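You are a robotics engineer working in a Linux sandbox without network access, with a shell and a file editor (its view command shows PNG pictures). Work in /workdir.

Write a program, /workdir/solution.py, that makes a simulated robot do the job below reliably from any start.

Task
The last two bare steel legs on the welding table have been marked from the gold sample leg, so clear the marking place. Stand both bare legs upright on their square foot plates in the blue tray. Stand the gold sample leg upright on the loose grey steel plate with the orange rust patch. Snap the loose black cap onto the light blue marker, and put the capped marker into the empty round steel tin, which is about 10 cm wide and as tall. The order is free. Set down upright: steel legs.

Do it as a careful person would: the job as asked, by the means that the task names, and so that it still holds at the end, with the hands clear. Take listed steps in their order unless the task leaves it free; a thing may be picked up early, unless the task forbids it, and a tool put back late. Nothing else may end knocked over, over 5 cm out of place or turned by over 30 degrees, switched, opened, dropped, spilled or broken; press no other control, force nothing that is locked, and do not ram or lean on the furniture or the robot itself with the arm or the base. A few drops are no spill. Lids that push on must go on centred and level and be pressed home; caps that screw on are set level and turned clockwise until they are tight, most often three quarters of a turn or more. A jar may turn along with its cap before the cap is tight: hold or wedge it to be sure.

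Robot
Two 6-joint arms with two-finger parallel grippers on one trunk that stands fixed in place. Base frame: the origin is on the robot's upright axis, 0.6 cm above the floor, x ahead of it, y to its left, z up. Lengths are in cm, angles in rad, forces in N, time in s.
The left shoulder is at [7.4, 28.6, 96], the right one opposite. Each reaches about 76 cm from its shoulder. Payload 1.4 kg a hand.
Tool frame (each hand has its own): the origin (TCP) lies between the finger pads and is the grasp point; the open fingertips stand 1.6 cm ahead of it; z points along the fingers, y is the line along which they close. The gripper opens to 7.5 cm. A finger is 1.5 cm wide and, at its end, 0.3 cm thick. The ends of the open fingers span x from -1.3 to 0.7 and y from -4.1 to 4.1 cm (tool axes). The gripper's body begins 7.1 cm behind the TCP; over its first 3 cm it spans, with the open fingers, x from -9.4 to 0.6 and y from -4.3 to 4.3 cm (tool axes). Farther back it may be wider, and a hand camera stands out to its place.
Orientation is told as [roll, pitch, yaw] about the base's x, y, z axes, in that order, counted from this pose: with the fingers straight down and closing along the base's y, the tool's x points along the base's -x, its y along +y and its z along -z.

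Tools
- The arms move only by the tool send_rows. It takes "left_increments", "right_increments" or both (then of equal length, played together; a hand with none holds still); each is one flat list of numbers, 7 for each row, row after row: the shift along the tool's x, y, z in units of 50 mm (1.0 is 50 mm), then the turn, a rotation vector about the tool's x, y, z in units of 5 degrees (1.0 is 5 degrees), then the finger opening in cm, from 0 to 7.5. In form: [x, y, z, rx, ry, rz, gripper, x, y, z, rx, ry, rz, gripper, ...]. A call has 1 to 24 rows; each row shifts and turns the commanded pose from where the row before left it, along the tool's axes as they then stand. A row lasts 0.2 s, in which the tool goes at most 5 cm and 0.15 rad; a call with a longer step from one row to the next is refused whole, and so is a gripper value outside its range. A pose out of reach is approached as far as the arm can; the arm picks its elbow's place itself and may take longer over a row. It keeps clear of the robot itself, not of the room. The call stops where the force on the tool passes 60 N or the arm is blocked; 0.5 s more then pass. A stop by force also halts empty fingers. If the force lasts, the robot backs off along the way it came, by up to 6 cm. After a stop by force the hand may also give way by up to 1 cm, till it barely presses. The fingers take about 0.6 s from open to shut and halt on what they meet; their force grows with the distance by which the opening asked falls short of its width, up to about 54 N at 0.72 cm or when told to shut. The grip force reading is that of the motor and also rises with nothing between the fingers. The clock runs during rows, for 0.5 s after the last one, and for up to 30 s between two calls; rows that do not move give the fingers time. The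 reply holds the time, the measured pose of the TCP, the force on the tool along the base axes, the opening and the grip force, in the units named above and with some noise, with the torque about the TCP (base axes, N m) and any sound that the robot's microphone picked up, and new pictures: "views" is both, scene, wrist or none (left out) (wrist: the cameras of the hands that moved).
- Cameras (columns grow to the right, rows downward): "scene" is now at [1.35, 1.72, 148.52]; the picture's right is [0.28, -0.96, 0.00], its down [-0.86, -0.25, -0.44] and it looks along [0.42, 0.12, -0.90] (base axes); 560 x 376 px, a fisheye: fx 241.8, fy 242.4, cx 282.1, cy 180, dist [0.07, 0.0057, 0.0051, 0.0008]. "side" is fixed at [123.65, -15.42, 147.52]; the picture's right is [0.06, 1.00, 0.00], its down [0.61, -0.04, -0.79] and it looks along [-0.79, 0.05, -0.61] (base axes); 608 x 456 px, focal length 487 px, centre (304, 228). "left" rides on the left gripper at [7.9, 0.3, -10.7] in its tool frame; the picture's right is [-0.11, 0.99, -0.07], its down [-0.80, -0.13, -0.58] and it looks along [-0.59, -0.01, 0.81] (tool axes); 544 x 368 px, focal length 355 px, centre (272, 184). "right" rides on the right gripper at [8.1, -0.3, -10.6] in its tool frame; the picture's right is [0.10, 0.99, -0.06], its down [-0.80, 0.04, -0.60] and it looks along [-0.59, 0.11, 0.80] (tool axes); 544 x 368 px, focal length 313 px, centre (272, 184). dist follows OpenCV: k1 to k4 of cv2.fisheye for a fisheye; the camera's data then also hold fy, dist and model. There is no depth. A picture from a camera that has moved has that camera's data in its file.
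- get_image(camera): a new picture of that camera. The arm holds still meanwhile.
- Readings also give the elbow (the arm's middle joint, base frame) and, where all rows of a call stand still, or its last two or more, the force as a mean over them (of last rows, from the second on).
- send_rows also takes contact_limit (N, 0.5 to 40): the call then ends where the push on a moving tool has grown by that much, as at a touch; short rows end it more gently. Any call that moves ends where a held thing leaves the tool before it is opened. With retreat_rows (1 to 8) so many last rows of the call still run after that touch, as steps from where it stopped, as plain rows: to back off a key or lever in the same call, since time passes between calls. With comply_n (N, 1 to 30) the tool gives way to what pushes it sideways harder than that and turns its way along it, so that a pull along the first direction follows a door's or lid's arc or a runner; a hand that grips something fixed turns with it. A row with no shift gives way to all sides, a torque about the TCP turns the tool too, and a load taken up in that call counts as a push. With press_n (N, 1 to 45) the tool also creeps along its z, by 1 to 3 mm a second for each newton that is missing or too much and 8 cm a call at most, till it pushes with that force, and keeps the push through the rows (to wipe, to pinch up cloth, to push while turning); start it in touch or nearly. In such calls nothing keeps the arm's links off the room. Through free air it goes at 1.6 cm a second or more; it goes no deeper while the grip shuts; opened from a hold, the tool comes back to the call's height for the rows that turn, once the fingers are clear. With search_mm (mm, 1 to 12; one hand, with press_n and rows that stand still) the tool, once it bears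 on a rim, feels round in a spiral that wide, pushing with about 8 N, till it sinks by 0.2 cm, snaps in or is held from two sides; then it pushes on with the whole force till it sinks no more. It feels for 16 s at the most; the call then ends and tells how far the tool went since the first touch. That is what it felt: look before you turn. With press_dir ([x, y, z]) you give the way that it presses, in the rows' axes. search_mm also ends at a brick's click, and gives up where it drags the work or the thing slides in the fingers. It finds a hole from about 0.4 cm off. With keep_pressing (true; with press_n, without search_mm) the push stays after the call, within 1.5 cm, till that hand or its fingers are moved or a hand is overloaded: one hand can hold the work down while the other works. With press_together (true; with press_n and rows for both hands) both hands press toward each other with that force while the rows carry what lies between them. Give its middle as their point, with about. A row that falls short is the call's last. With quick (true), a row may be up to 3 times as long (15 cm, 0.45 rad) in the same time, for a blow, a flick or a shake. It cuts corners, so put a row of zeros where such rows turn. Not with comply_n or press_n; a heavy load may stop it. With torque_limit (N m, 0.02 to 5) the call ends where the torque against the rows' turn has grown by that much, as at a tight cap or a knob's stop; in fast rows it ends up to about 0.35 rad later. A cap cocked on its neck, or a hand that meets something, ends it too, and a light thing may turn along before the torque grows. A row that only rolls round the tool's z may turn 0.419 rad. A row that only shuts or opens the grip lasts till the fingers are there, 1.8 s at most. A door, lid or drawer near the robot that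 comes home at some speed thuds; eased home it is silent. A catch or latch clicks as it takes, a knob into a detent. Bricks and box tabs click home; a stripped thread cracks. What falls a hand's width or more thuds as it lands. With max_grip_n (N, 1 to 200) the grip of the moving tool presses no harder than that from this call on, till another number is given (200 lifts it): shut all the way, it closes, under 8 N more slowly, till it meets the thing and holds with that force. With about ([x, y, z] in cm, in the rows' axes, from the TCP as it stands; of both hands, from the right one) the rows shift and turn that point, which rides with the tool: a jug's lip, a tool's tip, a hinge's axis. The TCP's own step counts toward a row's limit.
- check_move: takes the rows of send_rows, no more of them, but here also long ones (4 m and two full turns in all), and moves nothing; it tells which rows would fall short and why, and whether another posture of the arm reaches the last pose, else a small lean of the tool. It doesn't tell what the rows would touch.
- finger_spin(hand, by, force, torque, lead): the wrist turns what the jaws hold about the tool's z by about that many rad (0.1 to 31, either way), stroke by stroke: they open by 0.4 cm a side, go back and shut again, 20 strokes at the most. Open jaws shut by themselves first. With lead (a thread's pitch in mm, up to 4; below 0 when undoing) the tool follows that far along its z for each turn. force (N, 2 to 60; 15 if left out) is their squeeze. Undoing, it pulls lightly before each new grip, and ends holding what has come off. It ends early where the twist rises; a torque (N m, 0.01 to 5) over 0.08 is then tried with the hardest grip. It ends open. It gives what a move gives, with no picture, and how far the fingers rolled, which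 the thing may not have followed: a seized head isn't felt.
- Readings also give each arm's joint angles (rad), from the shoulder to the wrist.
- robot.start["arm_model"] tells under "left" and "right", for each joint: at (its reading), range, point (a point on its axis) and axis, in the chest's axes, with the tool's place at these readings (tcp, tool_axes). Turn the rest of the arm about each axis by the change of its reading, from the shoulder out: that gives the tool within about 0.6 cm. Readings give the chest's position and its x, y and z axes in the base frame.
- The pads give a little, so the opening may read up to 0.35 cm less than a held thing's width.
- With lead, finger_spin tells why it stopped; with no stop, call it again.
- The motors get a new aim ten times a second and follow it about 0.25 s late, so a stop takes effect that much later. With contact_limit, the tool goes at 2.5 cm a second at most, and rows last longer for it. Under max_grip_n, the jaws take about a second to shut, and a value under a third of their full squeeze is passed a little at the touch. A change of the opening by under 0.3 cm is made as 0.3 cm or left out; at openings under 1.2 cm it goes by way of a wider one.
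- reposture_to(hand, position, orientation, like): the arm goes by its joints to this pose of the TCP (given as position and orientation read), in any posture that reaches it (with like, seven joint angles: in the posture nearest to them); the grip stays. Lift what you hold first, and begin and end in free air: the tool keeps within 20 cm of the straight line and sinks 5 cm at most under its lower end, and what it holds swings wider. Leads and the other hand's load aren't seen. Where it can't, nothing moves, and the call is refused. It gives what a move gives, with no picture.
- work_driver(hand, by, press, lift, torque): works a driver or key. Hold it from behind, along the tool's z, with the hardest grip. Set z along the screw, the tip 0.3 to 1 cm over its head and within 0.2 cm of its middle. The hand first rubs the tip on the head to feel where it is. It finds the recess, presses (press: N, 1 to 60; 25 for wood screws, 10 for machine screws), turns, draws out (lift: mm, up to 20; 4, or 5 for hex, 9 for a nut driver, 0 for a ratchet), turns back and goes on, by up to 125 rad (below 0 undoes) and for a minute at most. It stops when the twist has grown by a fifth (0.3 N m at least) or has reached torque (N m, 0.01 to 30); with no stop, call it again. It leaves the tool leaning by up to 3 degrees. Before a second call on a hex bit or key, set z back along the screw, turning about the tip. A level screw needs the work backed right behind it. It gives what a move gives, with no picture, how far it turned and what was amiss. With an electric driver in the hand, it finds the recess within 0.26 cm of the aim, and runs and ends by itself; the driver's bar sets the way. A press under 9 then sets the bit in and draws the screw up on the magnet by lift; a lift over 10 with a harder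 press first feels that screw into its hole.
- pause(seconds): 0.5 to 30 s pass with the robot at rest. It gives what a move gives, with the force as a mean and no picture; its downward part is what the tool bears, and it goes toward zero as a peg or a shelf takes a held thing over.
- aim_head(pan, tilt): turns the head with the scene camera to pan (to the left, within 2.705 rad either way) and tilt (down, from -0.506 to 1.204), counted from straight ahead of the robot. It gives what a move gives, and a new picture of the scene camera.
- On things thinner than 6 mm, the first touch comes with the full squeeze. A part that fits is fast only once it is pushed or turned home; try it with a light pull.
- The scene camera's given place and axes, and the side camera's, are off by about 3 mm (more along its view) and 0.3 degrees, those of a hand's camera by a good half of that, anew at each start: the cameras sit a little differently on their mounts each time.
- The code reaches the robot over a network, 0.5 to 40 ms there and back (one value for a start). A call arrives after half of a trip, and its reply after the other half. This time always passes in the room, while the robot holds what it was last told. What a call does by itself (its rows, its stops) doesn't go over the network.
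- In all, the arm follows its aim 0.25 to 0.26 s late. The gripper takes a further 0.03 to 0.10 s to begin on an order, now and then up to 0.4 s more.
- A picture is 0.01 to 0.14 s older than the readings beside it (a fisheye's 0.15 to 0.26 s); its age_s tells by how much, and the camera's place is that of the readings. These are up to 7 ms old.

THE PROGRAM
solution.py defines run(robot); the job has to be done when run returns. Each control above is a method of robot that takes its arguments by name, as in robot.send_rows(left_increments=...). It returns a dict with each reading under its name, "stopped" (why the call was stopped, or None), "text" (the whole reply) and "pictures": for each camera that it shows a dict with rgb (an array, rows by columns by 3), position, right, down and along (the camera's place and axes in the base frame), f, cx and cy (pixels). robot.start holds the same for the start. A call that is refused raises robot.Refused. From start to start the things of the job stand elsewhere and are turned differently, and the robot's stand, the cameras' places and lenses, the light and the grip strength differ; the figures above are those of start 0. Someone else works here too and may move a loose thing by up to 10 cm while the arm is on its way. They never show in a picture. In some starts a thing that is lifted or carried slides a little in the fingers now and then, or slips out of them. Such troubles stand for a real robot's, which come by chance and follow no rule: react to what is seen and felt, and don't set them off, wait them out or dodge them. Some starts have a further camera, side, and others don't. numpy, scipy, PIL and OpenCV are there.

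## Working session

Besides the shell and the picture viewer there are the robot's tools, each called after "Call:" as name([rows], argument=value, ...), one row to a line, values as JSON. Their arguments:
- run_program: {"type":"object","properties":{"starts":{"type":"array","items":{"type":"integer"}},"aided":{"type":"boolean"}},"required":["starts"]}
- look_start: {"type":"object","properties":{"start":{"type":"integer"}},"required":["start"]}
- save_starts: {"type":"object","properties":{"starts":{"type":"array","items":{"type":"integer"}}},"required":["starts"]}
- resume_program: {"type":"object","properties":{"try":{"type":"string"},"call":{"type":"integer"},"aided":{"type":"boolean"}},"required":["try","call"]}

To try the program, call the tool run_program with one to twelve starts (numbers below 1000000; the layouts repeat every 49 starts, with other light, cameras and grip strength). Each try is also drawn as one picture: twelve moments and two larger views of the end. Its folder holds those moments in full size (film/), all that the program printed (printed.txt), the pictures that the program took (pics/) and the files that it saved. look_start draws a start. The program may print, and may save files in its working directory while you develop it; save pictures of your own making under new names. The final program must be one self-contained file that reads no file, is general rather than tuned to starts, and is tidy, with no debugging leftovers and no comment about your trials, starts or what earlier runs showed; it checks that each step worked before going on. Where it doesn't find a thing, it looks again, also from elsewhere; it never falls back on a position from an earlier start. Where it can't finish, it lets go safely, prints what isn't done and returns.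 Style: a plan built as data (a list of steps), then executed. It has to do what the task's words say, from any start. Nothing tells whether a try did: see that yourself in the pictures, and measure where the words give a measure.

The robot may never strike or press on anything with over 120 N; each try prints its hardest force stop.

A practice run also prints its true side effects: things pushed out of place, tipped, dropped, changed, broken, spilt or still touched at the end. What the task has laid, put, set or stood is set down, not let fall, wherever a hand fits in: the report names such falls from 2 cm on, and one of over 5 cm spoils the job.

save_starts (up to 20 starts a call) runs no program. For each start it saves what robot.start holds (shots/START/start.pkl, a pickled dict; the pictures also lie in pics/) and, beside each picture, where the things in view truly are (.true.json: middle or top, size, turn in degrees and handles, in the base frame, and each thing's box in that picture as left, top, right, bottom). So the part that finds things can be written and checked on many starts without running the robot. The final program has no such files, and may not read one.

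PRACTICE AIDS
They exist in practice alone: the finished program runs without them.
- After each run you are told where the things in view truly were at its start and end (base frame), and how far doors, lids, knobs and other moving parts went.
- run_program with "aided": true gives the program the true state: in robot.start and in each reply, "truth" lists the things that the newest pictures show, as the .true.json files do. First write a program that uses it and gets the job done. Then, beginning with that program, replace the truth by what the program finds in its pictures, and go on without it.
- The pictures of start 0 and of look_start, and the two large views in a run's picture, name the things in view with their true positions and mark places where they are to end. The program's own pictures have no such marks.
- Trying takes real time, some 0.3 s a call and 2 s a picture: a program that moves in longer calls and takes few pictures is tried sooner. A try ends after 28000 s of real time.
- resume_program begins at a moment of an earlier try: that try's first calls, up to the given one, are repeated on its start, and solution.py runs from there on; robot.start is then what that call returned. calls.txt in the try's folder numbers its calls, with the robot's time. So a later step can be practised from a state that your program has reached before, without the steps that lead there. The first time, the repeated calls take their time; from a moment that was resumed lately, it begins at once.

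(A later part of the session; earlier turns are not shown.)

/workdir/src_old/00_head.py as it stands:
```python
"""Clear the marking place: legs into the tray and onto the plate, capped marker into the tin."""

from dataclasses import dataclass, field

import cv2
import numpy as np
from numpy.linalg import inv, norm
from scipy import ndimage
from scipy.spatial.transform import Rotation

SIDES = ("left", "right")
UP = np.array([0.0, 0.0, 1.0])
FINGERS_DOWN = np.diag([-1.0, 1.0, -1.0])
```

View /workdir/tmp/m.jpg

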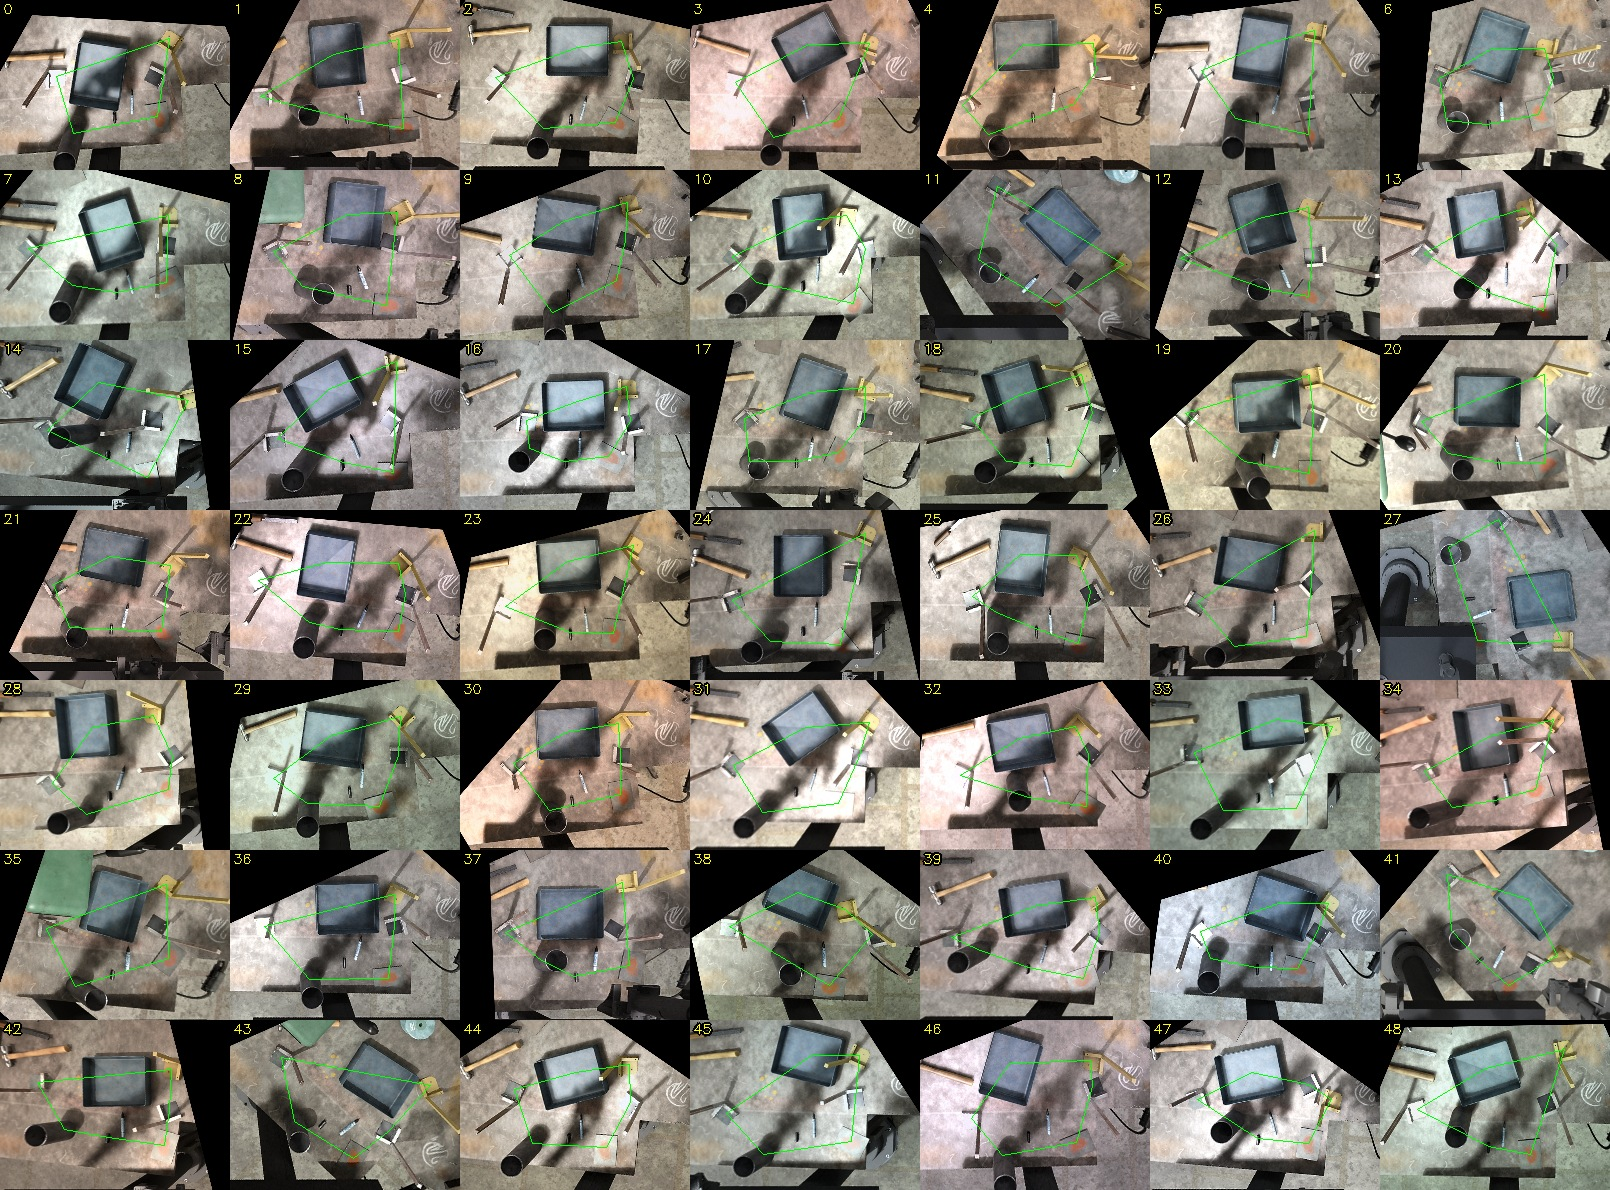

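```bash
cd /workdir && ls src dev && wc -l src/* && cat build.sh && cat src/00_head.py src/10_geometry.py src/20_space.py
```

```text
dev:
cal.py
cal2.py
geo.py
load.py
o.sh
replay.py
stat.py
sub.py
t_cap.py
t_check.py
t_find.py
t_hfind.py
t_plan.py
t_stat.py
tail.py
truth.py
viz.py
x_hold.py
zoom.py

src:
00_head.py
10_geometry.py
20_space.py
25_things.py
30_view.py
35_estimate.py
40_arm.py
50_scene.py
60_plan.py
70_look.py
80_job.py
   15 src/00_head.py
  178 src/10_geometry.py
  168 src/20_space.py
  182 src/25_things.py
  134 src/30_view.py
   59 src/35_estimate.py
  156 src/40_arm.py
  268 src/50_scene.py
  163 src/60_plan.py
  229 src/70_look.py
  137 src/80_job.py
 1689 total
#!/bin/sh
cd /workdir; cat src/*.py > solution.py; [ "$1" = final ] || cat dev/tail.py $@ >> solution.py; python3 -m py_compile solution.py
"""Clear the marking place: legs into the tray and onto the plate, capped marker into the tin."""

from contextlib import suppress
from dataclasses import dataclass, replace
from functools import cached_property

import cv2
import numpy as np
from numpy.linalg import inv, norm
from scipy import ndimage
from scipy.spatial.transform import Rotation

SIDES = ("left", "right")
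UP = np.array([0.0, 0.0, 1.0])
FINGERS_DOWN = np.diag([-1.0, 1.0, -1.0])


# ---------------------------------------------------------------- geometry

def turn(vector):
    """Rotation matrix of a rotation vector."""
    vector = np.array(vector, float)
    return Rotation.from_rotvec(vector.reshape(-1, 3)).as_matrix().reshape(vector.shape + (3,))


def turn_vector(rotation):
    return Rotation.from_matrix(rotation).as_rotvec()


def frame(place, rotation=np.eye(3)):
    """A 4 x 4 pose. Like most functions here, it also takes stacks."""
    pose = np.zeros(np.broadcast_shapes(np.shape(place)[:-1], rotation.shape[:-2]) + (4, 4))
    pose[..., :3, :3], pose[..., :3, 3], pose[..., 3, 3] = rotation, place, 1
    return pose


def flat(x, y, z, yaw):
    x, y, z, yaw = np.broadcast_arrays(x, y, z, yaw)
    return frame(np.stack([x, y, z], -1), turn(yaw[..., None] * UP))


def nudge(twist):
    return frame(twist[..., :3], turn(twist[..., 3:]))


def yaw_of(pose):
    return np.arctan2(pose[..., 1, 0], pose[..., 0, 0])


def shifted(pose, shift):
    """The pose moved along the base axes."""
    return frame(pose[..., :3, 3] + shift, pose[..., :3, :3])


def apply(pose, points):
    """Points (n, 3) carried by one pose or by a stack of poses."""
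    return np.asarray(points) @ np.swapaxes(pose[..., :3, :3], -1, -2) + pose[..., None, :3, 3]


def unit(vectors):
    return vectors / np.maximum(norm(vectors, axis=-1, keepdims=True), 1e-9)


def dot(a, b):
    return (a * b).sum(-1)


def wrap(angle, period=2 * np.pi):
    return (angle + period / 2) % period - period / 2


def apart(a, b):
    """Distance and angle between two poses."""
    return norm(a[:3, 3] - b[:3, 3]), norm(turn_vector(a[:3, :3].T @ b[:3, :3]))


def blend(a, b, part):
    """The pose that lies this part of the way from a to b."""
    vector = turn_vector(a[:3, :3].T @ b[:3, :3])
    return frame(a[:3, 3] + part * (b[:3, 3] - a[:3, 3]), a[:3, :3] @ turn(part * vector))


def straight(a, b, step):
    """Poses after a, up to b, at most step cm (and step / 30 rad) apart."""
    distance, angle = apart(a, b)
    count = int(max(distance, 30 * angle) / step) + 1
    return np.array([blend(a, b, (i + 1) / count) for i in range(count)])


def grid(*axes):
    return np.stack(np.meshgrid(*axes, indexing="ij"), -1).reshape(-1, len(axes))


def span(reach, step):
    return step * np.arange(-round(reach / step), round(reach / step) + 1)


def pinch(margin, least, enough):
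    """The cost of a margin: 0 if it is enough, rising to 3 at the least, and infinite below that."""
    return np.where(margin > least, 3 * np.clip((enough - margin) / (enough - least), 0, 1) ** 2, np.inf)


def hand_pose(place, heading, tilt=0.0, lean=0.0):
    """Fingers down, then tilted toward the heading and leant to its left."""
    turns = np.stack(np.broadcast_arrays(heading, lean, np.negative(tilt)), -1)
    return frame(place, Rotation.from_euler("ZXY", turns).as_matrix() @ FINGERS_DOWN)


def hand_turns(pose):
    """Heading, tilt and lean of a tool pose."""
    heading, lean, tilt = Rotation.from_matrix(pose[..., :3, :3] @ FINGERS_DOWN).as_euler("ZXY").T
    return heading, -tilt, lean


def read_pose(reading, side):
    rotation = Rotation.from_euler("xyz", reading[side + "_orientation"]).as_matrix()
    return frame(reading[side + "_position"], rotation @ FINGERS_DOWN)


class Kinematics:
    """Closed-form kinematics of an arm. Its angles are azimuth, shoulder, elbow,
    wrist pitch, wrist swing and roll; the methods also take stacks."""

    def __init__(self, start, side):
        model = start["arm_model"][side]
        real = norm(model["axis"], axis=1) > 0.5
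        axes, points = np.array(model["axis"])[real], np.array(model["point"])[real]
        points = points + start["chest position"]
        tool = frame(np.add(model["tcp"], start["chest position"]),
                     Rotation.from_matrix(np.transpose(model["tool_axes"])).as_matrix())
        wrist = points[5] + dot(points[4] - points[5], axes[5]) * axes[5]
        self.base = np.array([*points[0, :2], points[1, 2]])
        self.offset = norm(points[1] - self.base)
        self.upper, self.fore = norm(np.diff(points[1:4], axis=0), axis=1)
        self.neck = norm(wrist - points[3])
        self.wrist = apply(inv(tool), [wrist])[0]
        now = self.angles(tool)
        across = np.array([-np.sin(now[0]), np.cos(now[0]), 0])
        own_axes = [UP, across, across, across, np.cross(wrist - points[3], across), tool[:3, 2]]
        travel = (np.array(model["range"]) - np.array(model["at"])[:, None])[real]
        self.limits = np.sort(now[:, None] + np.sign(dot(axes, own_axes))[:, None] * travel)
        self.limits[2, 0] = 0.15

    def angles(self, pose):
        """Angles for a tool pose; out of reach, the elbow's angle is 0."""
        along = pose[..., :3, 2]
        wrist = pose[..., :3, :3] @ self.wrist + pose[..., :3, 3] - self.base
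        azimuth = np.arctan2(wrist[..., 1], wrist[..., 0])
        out = unit(wrist * (1, 1, 0))
        across = np.cross(UP, out)
        neck = unit(along - dot(along, across)[..., None] * across)
        hinge = np.cross(neck, across)
        roll = np.arctan2(-dot(hinge, pose[..., :3, 1]), dot(hinge, pose[..., :3, 0]))
        chord = wrist - self.neck * neck - self.offset * out
        cosine = (dot(chord, chord) - self.upper ** 2 - self.fore ** 2) / (2 * self.upper * self.fore)
        elbow = np.arccos(np.clip(cosine, -1, 1))
        shoulder = (np.arctan2(dot(chord, out), chord[..., 2])
                    - np.arctan2(self.fore * np.sin(elbow), self.upper + self.fore * np.cos(elbow)))
        pitch = wrap(np.arctan2(dot(neck, out), neck[..., 2]) - shoulder - elbow)
        swing = np.arcsin(np.clip(dot(along, across), -1, 1))
        return np.stack([azimuth, shoulder, elbow, pitch, swing, wrap(roll + np.pi)], -1)

    def chain(self, angles):
        """Shoulder, elbow, pitch joint and wrist points, the swing axis and the tool pose."""
        azimuth, shoulder, elbow, pitch, swing, roll = np.moveaxis(np.asarray(angles), -1, 0)[..., None]
        out = np.concatenate([np.cos(azimuth), np.sin(azimuth), 0 * azimuth], -1)
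        across = np.cross(UP, out)
        points, slope = [self.base + self.offset * out], 0
        for length, bend in ((self.upper, shoulder), (self.fore, elbow), (self.neck, pitch)):
            slope = slope + bend
            link = np.sin(slope) * out + np.cos(slope) * UP
            points.append(points[-1] + length * link)
        hinge = np.cross(link, across)
        z = np.cos(swing) * link + np.sin(swing) * across
        x = -np.cos(roll) * hinge - np.sin(roll) * np.cross(z, hinge)
        axes = np.stack([x, np.cross(z, x), z], -1)
        return points, hinge, frame(points[-1] - axes @ self.wrist, axes)

    def pose(self, angles):
        return self.chain(angles)[2]

    def margin(self, angles):
        """How far the tightest joint is from its limit; below 0 the pose can't be had."""
        return np.minimum(angles - self.limits[:, 0], self.limits[:, 1] - angles).min(-1)

    def torques(self, angles, point, force):
        """Joint torques (N cm) that put out a force at a point of the tool."""
        (shoulder, elbow, pitch, wrist), hinge, pose = self.chain(angles)
        place = pose[..., :3, :3] @ point + pose[..., :3, 3]
        across = np.cross(UP, unit(shoulder - self.base))
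        joints = ((self.base, UP), (shoulder, across), (elbow, across), (pitch, across),
                  (wrist, hinge), (wrist, pose[..., :3, 2]))
        return np.stack([dot(axis, np.cross(place - pivot, force)) for pivot, axis in joints], -1)


# ---------------------------------------------------------------- shapes and free space

AMPLE = 6.0


@dataclass
class Solid:
    """A box, with its upright corners rounded; with a wall, a tube open at both ends."""
    pose: np.ndarray
    half: np.ndarray
    corner: float = 0.0
    wall: float = 0.0

    def at(self, pose):
        return Solid(pose @ self.pose, self.half, self.corner, self.wall)

    def distance(self, points):
        beyond = abs((points - self.pose[:3, 3]) @ self.pose[:3, :3]) - self.half
        around = corner_distance(beyond[..., 0] + self.corner, beyond[..., 1] + self.corner) - self.corner
        if self.wall:
            around = abs(around + self.wall / 2) - self.wall / 2
        return corner_distance(around, beyond[..., 2])

    def hides(self, points, eye):
        """Whether the box lies between the eye and each point."""
        origin = (eye - self.pose[:3, 3]) @ self.pose[:3, :3]
        rays = (points - eye) @ self.pose[:3, :3] + 1e-9
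        low, high = (0.03 - self.half - origin) / rays, (self.half - 0.03 - origin) / rays
        enter, leave = np.minimum(low, high).max(-1), np.maximum(low, high).min(-1)
        return (enter < leave) & (enter < 1) & (leave > 0)


def corner_distance(a, b):
    return np.hypot(np.maximum(a, 0), np.maximum(b, 0)) + np.minimum(np.maximum(a, b), 0)


def block(low, high, corner=0.0, wall=0.0):
    return Solid(frame(np.add(low, high) / 2), np.subtract(high, low) / 2, corner, wall)


def beads(a, b, count):
    """A row of balls (x, y, z, radius) from a to b."""
    return np.linspace(a, b, count)


def clearance(balls, solids, floor=-np.inf):
    """Least gap between each set of balls and the solids or the floor, up to AMPLE."""
    centres, radii = balls[..., :3], balls[..., 3]
    middles = centres.mean(1)
    sizes = (norm(centres - middles[:, None], axis=-1) + radii).max(1)
    gaps = np.minimum((centres[..., 2] - radii - floor).min(1), AMPLE)
    for solid in solids:
        near = solid.distance(middles) - sizes < gaps
        gaps[near] = np.minimum(gaps[near], (solid.distance(centres[near]) - radii[near]).min(1))
    return gaps


def carried(pose, balls):
    centres = apply(pose, balls[:, :3])
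    return np.concatenate([centres, np.broadcast_to(balls[:, 3:], centres.shape[:-1] + (1,))], -1)


SHELF = block((-10, -42.5, 77), (16.3, 42.5, 85.8))
TRUNK = [SHELF, block((-7, -3, 85), (-1, 3, 160), 3),
         block((2, 26, 85), (10, 34, 100), 4), block((2, -34, 85), (10, -26, 100), 4)]
FINGER_BALLS = np.array([
    (-0.2, 0.15, 0.85, 0.75), (-0.6, 0.3, -0.7, 1.3), (-0.4, 0.6, -2.6, 1.3), (-2.5, 0.6, -2.8, 1.4),
    (-0.6, 1.5, -5.2, 1.8), (-3.2, 1.5, -5.0, 1.8), (-5.8, 1.5, -5.6, 1.7), (-8.3, 1.5, -6.3, 1.6)])
PALM_BALLS = np.vstack([
    grid((-7.8, -4.4, -1.0), (-2.8, 0, 2.8), [-8.3], [1.9]),
    beads((-4.4, 0, -11, 3.2), (-4.4, 0, -18, 3.3), 3),
    beads((1, 0, -12, 1.0), (6, 0, -12, 1.0), 3), (8.9, 0, -11.9, 2.1)])


def hand_balls(opening):
    finger = FINGER_BALLS + (0, opening / 2, 0, 0)
    return np.vstack([finger, finger * (1, -1, 1, 1), PALM_BALLS])


def link_balls(kinematics, angles):
    """Balls that cover the arm from the shoulder to the wrist's motor."""
    (shoulder, elbow, pitch, wrist), hinge, _ = kinematics.chain(angles)
    centres = [shoulder + part * (elbow - shoulder) for part in (0.1, 0.3, 0.55, 0.8)]
    centres += [elbow + part * (pitch - elbow) for part in (0, 0.25, 0.5, 0.75, 1)]
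    centres = np.stack(centres + [wrist + 6.5 * hinge], -2)
    radii = np.array([4.0, 4.0, 4.0, 4.5, 8.0, 7.5, 6.0, 5.0, 4.6, 4.0])[:, None]
    return np.concatenate([centres, np.broadcast_to(radii, centres.shape[:-1] + (1,))], -1)


@dataclass
class Space:
    """Where one arm, with this opening and load, may go among the solids and over the floor."""
    kinematics: Kinematics
    offsets: np.ndarray
    solids: list
    floor: float
    opening: float
    load: np.ndarray = None

    def margin(self, angles):
        return self.kinematics.margin(angles - self.offsets * (1, 1, 0, 1, 1, 1))

    def room(self, poses, angles):
        """Clearance of arm, hand and load at each tool pose."""
        parts = [carried(poses, balls) for balls in (hand_balls(self.opening), self.load) if balls is not None]
        shoulder, elbow = (point[:, None] for point in self.kinematics.chain(angles)[0][:2])
        hand = np.concatenate(parts, 1)
        offsets, upper = hand[..., :3] - shoulder, elbow - shoulder
        along = np.clip(dot(offsets, upper) / dot(upper, upper), 0, 1)[..., None]
        own = (norm(offsets - along * upper, axis=-1) - hand[..., 3] - 3.5).min(1)
        parts.append(link_balls(self.kinematics, angles)[:, 3:])
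        return np.min([own] + [clearance(balls, self.solids, self.floor) for balls in parts], 0)

    def strain(self, ways):
        """How awkward each row of tool poses is: 0 at best, infinite where it can't be had."""
        strain = np.zeros(len(ways))
        for poses in np.swapaxes(ways, 0, 1):
            able = np.isfinite(strain)
            strain[able] = np.maximum(strain[able], pinch(self.margin(self.kinematics.angles(poses[able])), 0.05, 0.4))
        able = np.isfinite(strain)
        room = [self.room(poses, self.kinematics.angles(poses)) for poses in np.swapaxes(ways[able], 0, 1)]
        strain[able] += pinch(np.min(room, 0), 0.3, 3.5)
        return strain

    def polar(self, pose):
        """The wrist's reach and azimuth, and the tool's height and turns."""
        x, y, _ = apply(pose, [self.kinematics.wrist])[0] - self.kinematics.base
        heading, tilt, lean = hand_turns(pose)
        azimuth = np.arctan2(y, x)
        return np.array([np.hypot(x, y), azimuth, pose[2, 3], wrap(heading - azimuth), tilt, lean])

    def through(self, stations):
        """Tool poses about 2 cm apart along the polar stations."""
        states = [stations[:1]]
        for a, b in zip(stations, stations[1:]):
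            reach, azimuth, rise, heading, tilt, lean = b - a
            length = max(norm([reach, azimuth * max(a[0], b[0]), rise]),
                         28 * norm([azimuth + heading, abs(tilt) + abs(lean)]))
            states.append(np.linspace(a, b, int(length / 2) + 2)[1:])
        reach, azimuth, z, heading, tilt, lean = np.vstack(states).T
        x, y, _ = self.kinematics.base
        poses = hand_pose(np.c_[x + reach * np.cos(azimuth), y + reach * np.sin(azimuth), z],
                          heading + azimuth, tilt, lean)
        return shifted(poses, poses[:, :3, :3] @ self.kinematics.wrist * (-1, -1, 0))

    def route(self, start, goal, gap, level=False, tries=300):
        """A short way that keeps this gap, as tool poses, or None. A level one keeps the tilt and stays low."""
        ends = np.array([start, goal])
        slack = min(0.03, self.margin(self.kinematics.angles(ends)).min() - 0.02)
        first, last = self.room(ends, self.kinematics.angles(ends))
        a, b = self.polar(start), self.polar(goal)
        chance = np.random.default_rng(0)
        spread = (8, 0.25, 3, 0.6, 0, 0) if level else (8, 0.25, 9, 0.5, 0.4, 0.1)
        detours = chance.normal(size=(tries, 3, 6)) * 0.6 + chance.normal(size=(tries, 1, 6)) * 0.8
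        detours *= np.linspace(0, 1.6, tries)[:, None, None] * spread
        detours[..., 2] = abs(detours[..., 2])
        for detour in detours:
            poses = self.through(np.vstack([a, a + np.outer((0.12, 0.5, 0.88), b - a) + detour, b]))
            angles = self.kinematics.angles(poses)
            if self.margin(angles).min() < slack or abs(np.diff(angles, axis=0)).max() > 0.35:
                continue
            growth = 0.07 * gap * np.arange(len(poses))
            needed = np.minimum(gap, np.minimum(first + growth, last + growth[::-1]) - 0.4)
            if (self.room(poses, angles) >= needed).all():
                return poses[1:]
        return None
```

```bash
cd /workdir && cat src/25_things.py src/30_view.py src/35_estimate.py
```

```text
# ---------------------------------------------------------------- the things of the job
# An upright thing's origin is the middle of its underside. A leg's post stands on its
# (-x, -y) corner. Marker and cap have theirs mid-axis, with x toward the tip or the mouth.

def pieces(*chains, length=1.6):
    """The polylines cut into pieces (n, 2, 3) of about this length."""
    found = []
    for chain in chains:
        for a, b in zip(chain, chain[1:]):
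            points = np.linspace(a, b, max(1, round(norm(np.subtract(b, a)) / length)) + 1)
            found += zip(points, points[1:])
    return np.array(found)


def rectangle(x, y, z, corner):
    return [[(sign * x, corner - y, z), (sign * x, y - corner, z)] for sign in (-1, 1)] + \
           [[(corner - x, sign * y, z), (x - corner, sign * y, z)] for sign in (-1, 1)]


def unhidden(edges, solids, eye):
    middles = edges.mean(1)
    return edges[~np.any([solid.hides(middles, eye) for solid in solids], 0)]


POST = np.array([-4.0, -4.0, 0.0])
LEG_HEIGHT = 17.8
LEG_SOLIDS = [block((-4.8, -4.8, 0), (-3.2, -3.2, LEG_HEIGHT)), block((-4.8, -4.8, 0), (4.8, -3.2, 1.8)),
              block((-4.8, -4.8, 0), (-3.2, 4.8, 1.8)), block((-4.8, -4.8, 0), (4.2, 4.2, 0.2))]
LEG_HALF_EDGES = pieces(
    [(-3.2, -4.8, 17.8), (-3.2, -4.8, 1.8), (4.8, -4.8, 1.8), (4.8, -3.2, 1.8), (-3.2, -3.2, 1.8)],
    [(-4.8, -4.8, 17.8), (-3.2, -4.8, 17.8), (-3.2, -3.2, 17.8)],
    [(-4.8, -4.8, 0.1), (4.8, -4.8, 0.1), (4.8, -4.8, 1.8)],
    [(-3.2, -3.2, 0.2), (4.8, -3.2, 0.2), (4.8, -3.2, 1.8)], [(4.2, -3.2, 0.1), (4.2, 4.2, 0.1)])
LEG_EDGES = np.vstack([LEG_HALF_EDGES, LEG_HALF_EDGES[..., [1, 0, 2]], pieces(
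    [(-4.8, -4.8, 0), (-4.8, -4.8, 17.8)], [(-3.2, -3.2, 1.8), (-3.2, -3.2, 17.8)])])
TRAY_FLOOR = 0.3
TRAY_SOLIDS = [block((-15, -12, 0), (15, -11.7, 4)), block((-15, 11.7, 0), (15, 12, 4)),
               block((-15, -12, 0), (-14.7, 12, 4)), block((14.7, -12, 0), (15, 12, 4)),
               block((-15, -12, 0), (15, 12, TRAY_FLOOR))]
TRAY_EDGES = pieces(*rectangle(14.95, 11.95, 4, 1.5), *rectangle(15, 12, 0, 1.5), length=3)
PLATE_TOP = 0.5
PLATE_SOLIDS = [block((-7.5, -5.5, 0), (7.5, 5.5, PLATE_TOP))]
PLATE_EDGES = pieces(*rectangle(7.5, 5.5, PLATE_TOP, 0.2), length=2)
TIN_RADIUS, TIN_HEIGHT, TIN_FLOOR = 5.0, 10.0, 0.7
TIN_SOLIDS = [block((-5, -5, 0), (5, 5, TIN_HEIGHT), TIN_RADIUS, 0.4), block((-5, -5, 0), (5, 5, TIN_FLOOR), TIN_RADIUS)]
MARKER_HALF, MARKER_RADIUS, SHOULDER = 6.3, 0.65, 3.2
CAP_HALF, CAP_RADIUS = 2.3, 0.75


def tin_outline(eye):
    facing = np.arctan2(eye[1], eye[0])
    limb = np.arccos(min(1, TIN_RADIUS / max(norm(eye[:2]), 0.1)))

    def arc(half_angle, count, z):
        angles = facing + np.linspace(-half_angle, half_angle, count + 1)
        return np.c_[TIN_RADIUS * np.cos(angles), TIN_RADIUS * np.sin(angles), 0 * angles + z]

    chains = [arc(np.pi, 22, TIN_HEIGHT)]
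    if limb > 0.5:
        chains += [arc(limb, 9, 0), *zip(arc(limb, 1, 0), arc(limb, 1, TIN_HEIGHT))]
    return pieces(*chains)


def turned_outline(profile, eye, ends):
    """Silhouette of a profile of (x, radius) round the x axis, run so that its inside
    lies on one hand throughout; ends tells which of the two ends to draw."""
    toward = unit(eye * (0, 1, 1))
    beside = np.cross(toward, (1, 0, 0))
    chains = [[(x, 0, 0) + radius * beside for x, radius in profile],
              [(x, 0, 0) - radius * beside for x, radius in profile[::-1]]]
    for sign in ends:
        x, radius = profile[0 if sign < 0 else -1]
        bulge = -toward if sign * (eye[0] - x) > 0 else toward
        chains.append([(x, 0, 0) + radius * (np.cos(a) * sign * beside + np.sin(a) * bulge)
                       for a in np.linspace(0.5, np.pi - 0.5, 4)])
    return pieces(*chains, length=0.8)


BARREL = [(-MARKER_HALF, 0.55), (-6.0, MARKER_RADIUS), (SHOULDER, MARKER_RADIUS)]
NOSE = [(SHOULDER + 0.2, 0.5), (4.6, 0.5), (5.7, 0.2), (MARKER_HALF, 0.12)]
CAP_PROFILE = np.array([(-CAP_HALF, 0.58), (-2.0, 0.72), (CAP_HALF, CAP_RADIUS)])
SEATED = SHOULDER + CAP_HALF
CAPPED_END = SEATED + CAP_HALF


def ring(x, y, z, count=12):
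    angles = np.arange(count) * 2 * np.pi / count
    return np.c_[x * np.cos(angles), y * np.sin(angles), np.full(count, z)]


def rod(start, end, radius):
    return [block((start, -radius, -radius), (end, radius, radius))]


@dataclass(frozen=True, eq=False)
class Grip:
    """How a thing is handled: tool poses in its frame with the cost of each, and balls that cover it."""
    grasps: np.ndarray
    costs: np.ndarray
    opening: float
    balls: np.ndarray
    weight: float = 0.0
    balance: tuple = (0, 0, 0)


def leg_grip():
    """By the post: square to a face, or at full stretch also askew or with the fingertips."""
    plain = grid(range(4), np.arange(-0.3, 1.55, 0.15), (13.8, 15.6), [0], [0])
    stretched = grid(range(4), (1.35, 1.5), [15.6], (0, -0.2, 0.2, -0.55, 0.55), [0.6])
    face, tilt, height, skew, short = np.vstack([plain, stretched]).T
    grasps = hand_pose(POST + np.outer(height, UP), face * np.pi / 2 + skew, tilt) @ frame(np.outer(-short, UP))
    balls = np.vstack([grid(span(4, 2), span(4, 2), [1], [1]), beads((-4, -4, 3, 1.1), (-4, -4, 16.8, 1.1), 8)])
    return Grip(grasps, 0.7 * abs(tilt - 0.3) + 0.6 * (height > 14) + 6 * short + 12 * abs(skew),
                7.0, balls, 7.5, (-2.4, -2.4, 4.5))


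def fingertip_drop(tilt):
    """How far the fingertips reach below the TCP."""
    return 1.55 * np.cos(tilt) + 0.75 * abs(np.sin(tilt))


def rod_grip(start, end, radius, places, headings=(0, np.pi)):
    """From both sides at one of these places, with the fingertips on the table."""
    x, heading, tilt = grid(places, headings, np.arange(-0.2, 0.75, 0.15)).T
    behind = (fingertip_drop(tilt) - radius) / np.cos(tilt)
    grasps = hand_pose(np.outer(x, (1, 0, 0)), heading, tilt) @ frame(np.outer(-behind, UP))
    balls = beads((start + radius, 0, 0, radius), (end - radius, 0, 0, radius), round(end - start))
    return Grip(grasps, abs(tilt - 0.5), 4.0, balls)


@dataclass(frozen=True, eq=False)
class Cue:
    """The tint weighs brightness, redness and blueness so that the marked points score
    about 1 more than this part of the plain ones."""
    tint: tuple
    marked: np.ndarray
    plain: np.ndarray
    part: float = 0.6


@dataclass(frozen=True, eq=False)
class Kind:
    """Shape and looks; the plain points of the first cue lie on the table."""
    outline: object
    solids: list
    cues: tuple
    core: float
    rest: float = 0.0
    period: float = 2 * np.pi
    grip: Grip = None
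    floor: float = 0.0


ON_FOOT, ON_POST = grid((-1.5, 0.8, 3), (-1.5, 0.8, 3), [0.2]), POST + grid([0], [0], range(3, 18, 2))
ON_BARREL, ON_PLATE = grid(np.linspace(-5.5, 2.5, 9), [0], [0]), grid((-6.3, -5, 5, 6.3), (-4.4, 4.4), [PLATE_TOP])
BARE_LEG = Kind(lambda eye: unhidden(LEG_EDGES, LEG_SOLIDS[:3], eye), LEG_SOLIDS,
                (Cue((-1.5, -9, 2), ON_FOOT, ring(8, 8, 0)), Cue((0, 7, -3), ON_POST, ON_FOOT)), 4, grip=leg_grip())
GOLD_LEG = replace(BARE_LEG, cues=(Cue((0, -2, -5), ON_FOOT, ring(8, 8, 0)),
                                   Cue((0, -2, -5), ON_POST, ring(4, 4, 11) + POST)))
TRAY = Kind(lambda eye: unhidden(TRAY_EDGES, TRAY_SOLIDS, eye), TRAY_SOLIDS,
            (Cue((0, -4, 4), grid(span(12, 6), (-9, -3, 3, 9), [2]), ring(22, 19, 2)),), 11, period=np.pi, floor=TRAY_FLOOR)
PLATE = Kind(lambda eye: PLATE_EDGES, PLATE_SOLIDS,
             (Cue((0, -15, 0), ON_PLATE, ring(11, 9, 0)), Cue((0, 3, -0.3), ring(1.5, 1, PLATE_TOP, 6), ON_PLATE)),
             5, period=np.pi, floor=PLATE_TOP)
TIN = Kind(tin_outline, TIN_SOLIDS,
           (Cue((-1.1, 0, 0), np.vstack([ring(3.8, 3.8, z, 8) for z in (1, 9.5)]), ring(9, 9, 5)),), 5, period=0.1)
MARKER = Kind(lambda eye: np.vstack([turned_outline(BARREL, eye, (-1, 1)), turned_outline(NOSE, eye, ())]),
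              rod(-MARKER_HALF, MARKER_HALF, MARKER_RADIUS),
              (Cue((0.6, -4.5, 4.5), ON_BARREL, ring(7, 2.4, 0) - (1.5, 0, 0), 0.85),
               Cue((-1, 0, 0), grid((3.8, 4.2, 4.6), [0], [0]), ON_BARREL)), 1, MARKER_RADIUS,
              grip=rod_grip(-MARKER_HALF, MARKER_HALF, MARKER_RADIUS, [-1]))
CAPPED_MARKER = replace(
    MARKER, solids=rod(-MARKER_HALF, CAPPED_END, CAP_RADIUS), rest=0.72,
    grip=rod_grip(-MARKER_HALF, CAPPED_END, 0.72, (SEATED + 0.6, -4.9), (np.pi, 0)),
    outline=lambda eye: np.vstack([turned_outline(BARREL, eye, (-1, 1)),
                                   turned_outline(CAP_PROFILE[::-1] * (-1, 1) + (SEATED, 0), eye, (1,))]))
CAP = Kind(lambda eye: turned_outline(CAP_PROFILE, eye, (-1, 1)), rod(-CAP_HALF, CAP_HALF, CAP_RADIUS),
           (Cue((-1, 0, 0), grid(span(1.8, 0.6), [0], [0]), ring(4, 2.4, 0)),
            Cue((-2, 0, 0), grid(span(1.8, 0.6), [0], [0]), ring(3.6, 2, 0, 24), 0.97)), 0.7, CAP_RADIUS, np.pi,
           rod_grip(-CAP_HALF, CAP_HALF, CAP_RADIUS, [-0.6]))


# ---------------------------------------------------------------- pictures

DIRECTIONS = 16


def sample(image, pixels):
    """Bilinear values of an image at any array of pixels; zero outside."""
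    count = pixels.size // 2
    sheet = np.zeros((count // 256 + 1, 256, 2), np.float32)
    sheet.reshape(-1, 2)[:count] = pixels.reshape(-1, 2).clip(-9, 9999)
    values = cv2.remap(image, sheet, None, cv2.INTER_LINEAR).reshape(-1, *image.shape[2:])
    return values[:count].reshape(pixels.shape[:-1] + image.shape[2:])


def blurred(image, sigma):
    return cv2.GaussianBlur(image, (0, 0), sigma)


def told_pose(picture):
    axes = np.c_[picture["right"], picture["down"], picture["along"]]
    return frame(picture["position"], Rotation.from_matrix(axes).as_matrix())


class View:
    """A picture with its camera's model. Points are given to it in the camera's frame."""

    def __init__(self, camera, picture):
        self.camera, self.told_pose = camera, told_pose(picture)
        self.focal = np.array([picture["f"], picture.get("fy", picture["f"])])
        self.centre = np.array([picture["cx"], picture["cy"]]) - 0.5
        self.fisheye = picture["dist"] if picture.get("model") == "fisheye" else None
        red, green, blue = cv2.split(np.log(np.asarray(picture["rgb"], np.float32) + 12))
        self.colour = cv2.merge([(red + green + blue) / 3, red - green, blue - green])
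        self.table_colour = np.median(self.colour[::8, ::8], (0, 1))
        self.vivid = self.colour * np.float32([1, 2.5, 1.8])
        self.free = np.pad(np.ones(np.subtract(red.shape, 6), np.float32), 3)

    def pixels(self, points):
        if self.fisheye is None:
            gain = 1 / np.maximum(points[..., 2], 0.1)
        else:
            radius = np.hypot(points[..., 0], points[..., 1]) + 1e-9
            angle = np.arctan2(radius, points[..., 2])
            gain = angle * np.polyval([*self.fisheye[::-1], 1], angle * angle) / radius
        return points[..., :2] * gain[..., None] * self.focal + self.centre

    def cover(self, corners):
        """Leave out the part of the picture that a convex piece of the robot fills."""
        if corners[:, 2].min() > 1:
            hull = cv2.convexHull(self.pixels(corners).round().astype(np.int32))
            cv2.fillConvexPoly(self.free, hull, 0)

    def shows(self, points):
        return sample(self.free, self.pixels(points)) > 0.9

    @cached_property
    def edge_maps(self):
        """How much an edge of each direction stands out at each pixel: a broad map and a sharp one."""
        smooth = blurred(self.vivid, 0.7)
        right, down = cv2.Sobel(smooth, -1, 1, 0) / 8, cv2.Sobel(smooth, -1, 0, 1) / 8
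        y, x = np.mgrid[-5:6, -5:6]
        maps = []
        for angle in np.arange(DIRECTIONS) * np.pi / DIRECTIONS:
            c, s = float(np.cos(angle)), float(np.sin(angle))
            streak = np.exp(-((x * c + y * s) / 3.5) ** 2 - ((y * c - x * s) / 0.8) ** 2)
            slope = cv2.filter2D(down * c - right * s, -1, streak / streak.sum())
            maps.append(np.einsum("ijk,ijk->ij", slope, slope))
        power = np.array(maps)
        strength = power / (power + 0.02 ** 2 + 0.5 * power.mean(0))
        broad = [blurred(cv2.dilate(layer, np.ones((3, 3))), 2) for layer in strength]
        return [np.array([(layer - cv2.blur(layer, (31, 31))) * self.free for layer in layers])
                for layers in (broad, strength)]

    def direction(self, edges):
        x, y = np.moveaxis(np.diff(self.pixels(edges), axis=-2)[..., 0, :], -1, 0)
        return np.round(np.arctan2(y, x) / np.pi * DIRECTIONS).astype(int) % DIRECTIONS

    def response(self, middles, directions, sharp):
        column, row = np.moveaxis(self.pixels(middles) + 0.5, -1, 0)
        rows, columns = self.free.shape
        return self.edge_maps[sharp][directions, row.clip(0, rows - 1).astype(int),
                                     column.clip(0, columns - 1).astype(int)]

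    def trace(self, edges, reach):
        """For each edge: its normal, how far along it the picture's edge lies, and how clear that is."""
        ends = self.pixels(edges)
        normals = unit(ends[:, 1] - ends[:, 0]) @ [[0, 1], [-1, 0]]
        points = ends[:, :1] + np.linspace(0.05, 0.95, 9)[:, None] * (ends[:, 1:] - ends[:, :1])
        offsets = span(reach + 1.5, 0.5)
        profiles = sample(self.vivid, points[:, :, None] + offsets[:, None] * normals[:, None, None]).mean(1)
        slopes = 2 * norm(ndimage.gaussian_filter1d(profiles, 1.1, 1, order=1), axis=-1)
        before, here, after = slopes[:, 2:-4], slopes[:, 3:-3], slopes[:, 4:-2]
        shifts = offsets[3:-3] + 0.25 * np.clip((before - after) / np.minimum(before - 2 * here + after, -1e-9), -1, 1)
        clear = (here > before) * (here >= after) * here ** 2 / (
            here ** 2 + 0.02 ** 2 + 0.1 * here.max(1, keepdims=True) ** 2)
        best = np.arange(len(edges)), np.argmax(clear * np.exp(-(shifts / reach) ** 2), 1)
        return normals, shifts[best], clear[best] * (sample(self.free, points).mean(1) > 0.7)

    def level(self, points, measure, part):
        """The quantile of a measure of colour over each set of points; NaN where too few show."""
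        pixels = self.pixels(points)
        shown = sample(self.free, pixels) > 0.9
        values = np.sort(np.where(shown, measure(sample(self.colour, pixels)), np.nan))
        level = np.take_along_axis(values, (part * shown.sum(-1, keepdims=True)).astype(int), -1)[..., 0]
        return np.where(shown.mean(-1) > 0.3, level, np.nan)

    def likeness(self, kind, poses):
        """How well the colours speak for a thing of this kind at each pose, up to 1."""
        scores = []
        for cue in kind.cues:
            marked, plain = (self.level(apply(poses, points), lambda colour: colour @ cue.tint, part)
                             for points, part in ((cue.marked, 0.35), (cue.plain, cue.part)))
            scores.append(np.nan_to_num(marked - plain, nan=0.3).clip(-0.5, 1))
        return (np.mean(scores, 0) + np.min(scores, 0)) / 2

    def strangeness(self, colour):
        """How unlike the table a colour is, lit or in shade."""
        brightness, red, blue = np.moveaxis(colour - self.table_colour, -1, 0)
        return norm([(brightness + 0.15) / 0.7, red / 0.09, blue / 0.11], axis=0)

    def scan(self, kind, camera, places, yaws, sharp):
        """For each yaw, the score and pose of the best of these neighbouring places."""
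        to_camera, middle, trials = inv(camera), places.mean(0), []
        shifts = (places - middle) @ camera[:3, :3]
        for pose in flat(*middle, yaws):
            edges = apply(to_camera @ pose, kind.outline((inv(pose) @ camera)[:3, 3]))
            poses = shifted(to_camera @ pose, shifts)
            strange = self.level(apply(poses, kind.cues[0].plain), self.strangeness, 0.6)
            scores = (self.response(edges.mean(1) + shifts[:, None], self.direction(edges), sharp).sum(-1) / max(len(edges), 1)
                      + 0.3 * self.likeness(kind, poses) - 0.2 * (np.nan_to_num(strange, nan=1).clip(0.7, 2) - 0.7))
            trials.append((scores.max(), camera @ poses[scores.argmax()]))
        return trials


# ---------------------------------------------------------------- what isn't known exactly

class Estimate:
    """One Gaussian over the errors of cameras and arms, the table's height and the things' poses."""

    def __init__(self):
        self.mean, self.covariance = np.zeros(0), np.zeros((0, 0))

    def add(self, spread):
        slots = np.arange(len(spread)) + len(self.mean)
        self.mean, self.covariance = np.pad(self.mean, (0, len(spread))), np.pad(self.covariance, (0, len(spread)))
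        self.fade(slots, spread, 0)
        return slots

    def fade(self, slots, spread, kept):
        """Keep only this part of what is known about the slots."""
        self.mean[slots] *= kept
        self.covariance[slots] *= kept
        self.covariance[:, slots] *= kept
        self.loosen(slots, np.multiply(spread, np.sqrt(1 - kept ** 2)))

    def loosen(self, slots, spread):
        self.covariance[slots, slots] += np.square(spread)

    def slopes(self, function, state):
        """Derivatives of a function of stacked states; the first axis runs over the state."""
        return (function(state + 1e-5 * np.eye(len(state))) - function(state)) / 1e-5

    def weigh(self, state, rows, misses):
        """Mean and covariance given measurements of unit noise that are linear round the state."""
        shared = self.covariance @ rows.T
        gain = np.linalg.solve(rows @ shared + np.eye(len(rows)), shared.T).T
        covariance = self.covariance - gain @ shared.T
        return self.mean + gain @ (misses + rows @ (state - self.mean)), (covariance + covariance.T) / 2

    def impose(self, function, noise):
        """Take in that a function of the state is zero within this noise."""
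        rows = self.slopes(function, self.mean).T
        self.mean, self.covariance = self.weigh(self.mean, rows / noise, -function(self.mean) / noise)

    def explore(self, state, pixels, score):
        """The likely state near this one with the best score, sought along the directions
        that move the pixels most."""
        values, vectors = np.linalg.eigh(self.covariance)
        root = vectors * np.sqrt(values.clip(0))
        motion = self.slopes(pixels, state).reshape(len(state), -1).T @ root
        _, sizes, axes = np.linalg.svd(motion / np.sqrt(len(motion) / 2), full_matrices=False)
        sizes, axes = sizes[:6], axes[:6] @ root.T
        chance = np.random.default_rng(0)
        count = int(np.clip(60 * np.prod(np.maximum(sizes / 2, 1)), 300, 9000))
        trials = 1.4 * chance.normal(size=(count, len(sizes)))
        for step in (3, 2, 1.5, 1, 0.5, 0):
            merits = score(state + trials @ axes, step < 2) - 0.25 * dot(trials, trials)
            best = trials[np.argsort(-merits)[:24]]
            trials = best + np.minimum(step / sizes, 0.7) * chance.normal(size=(20,) + best.shape)
            trials = np.vstack([best, *trials])
        return state + best[0] @ axes
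```

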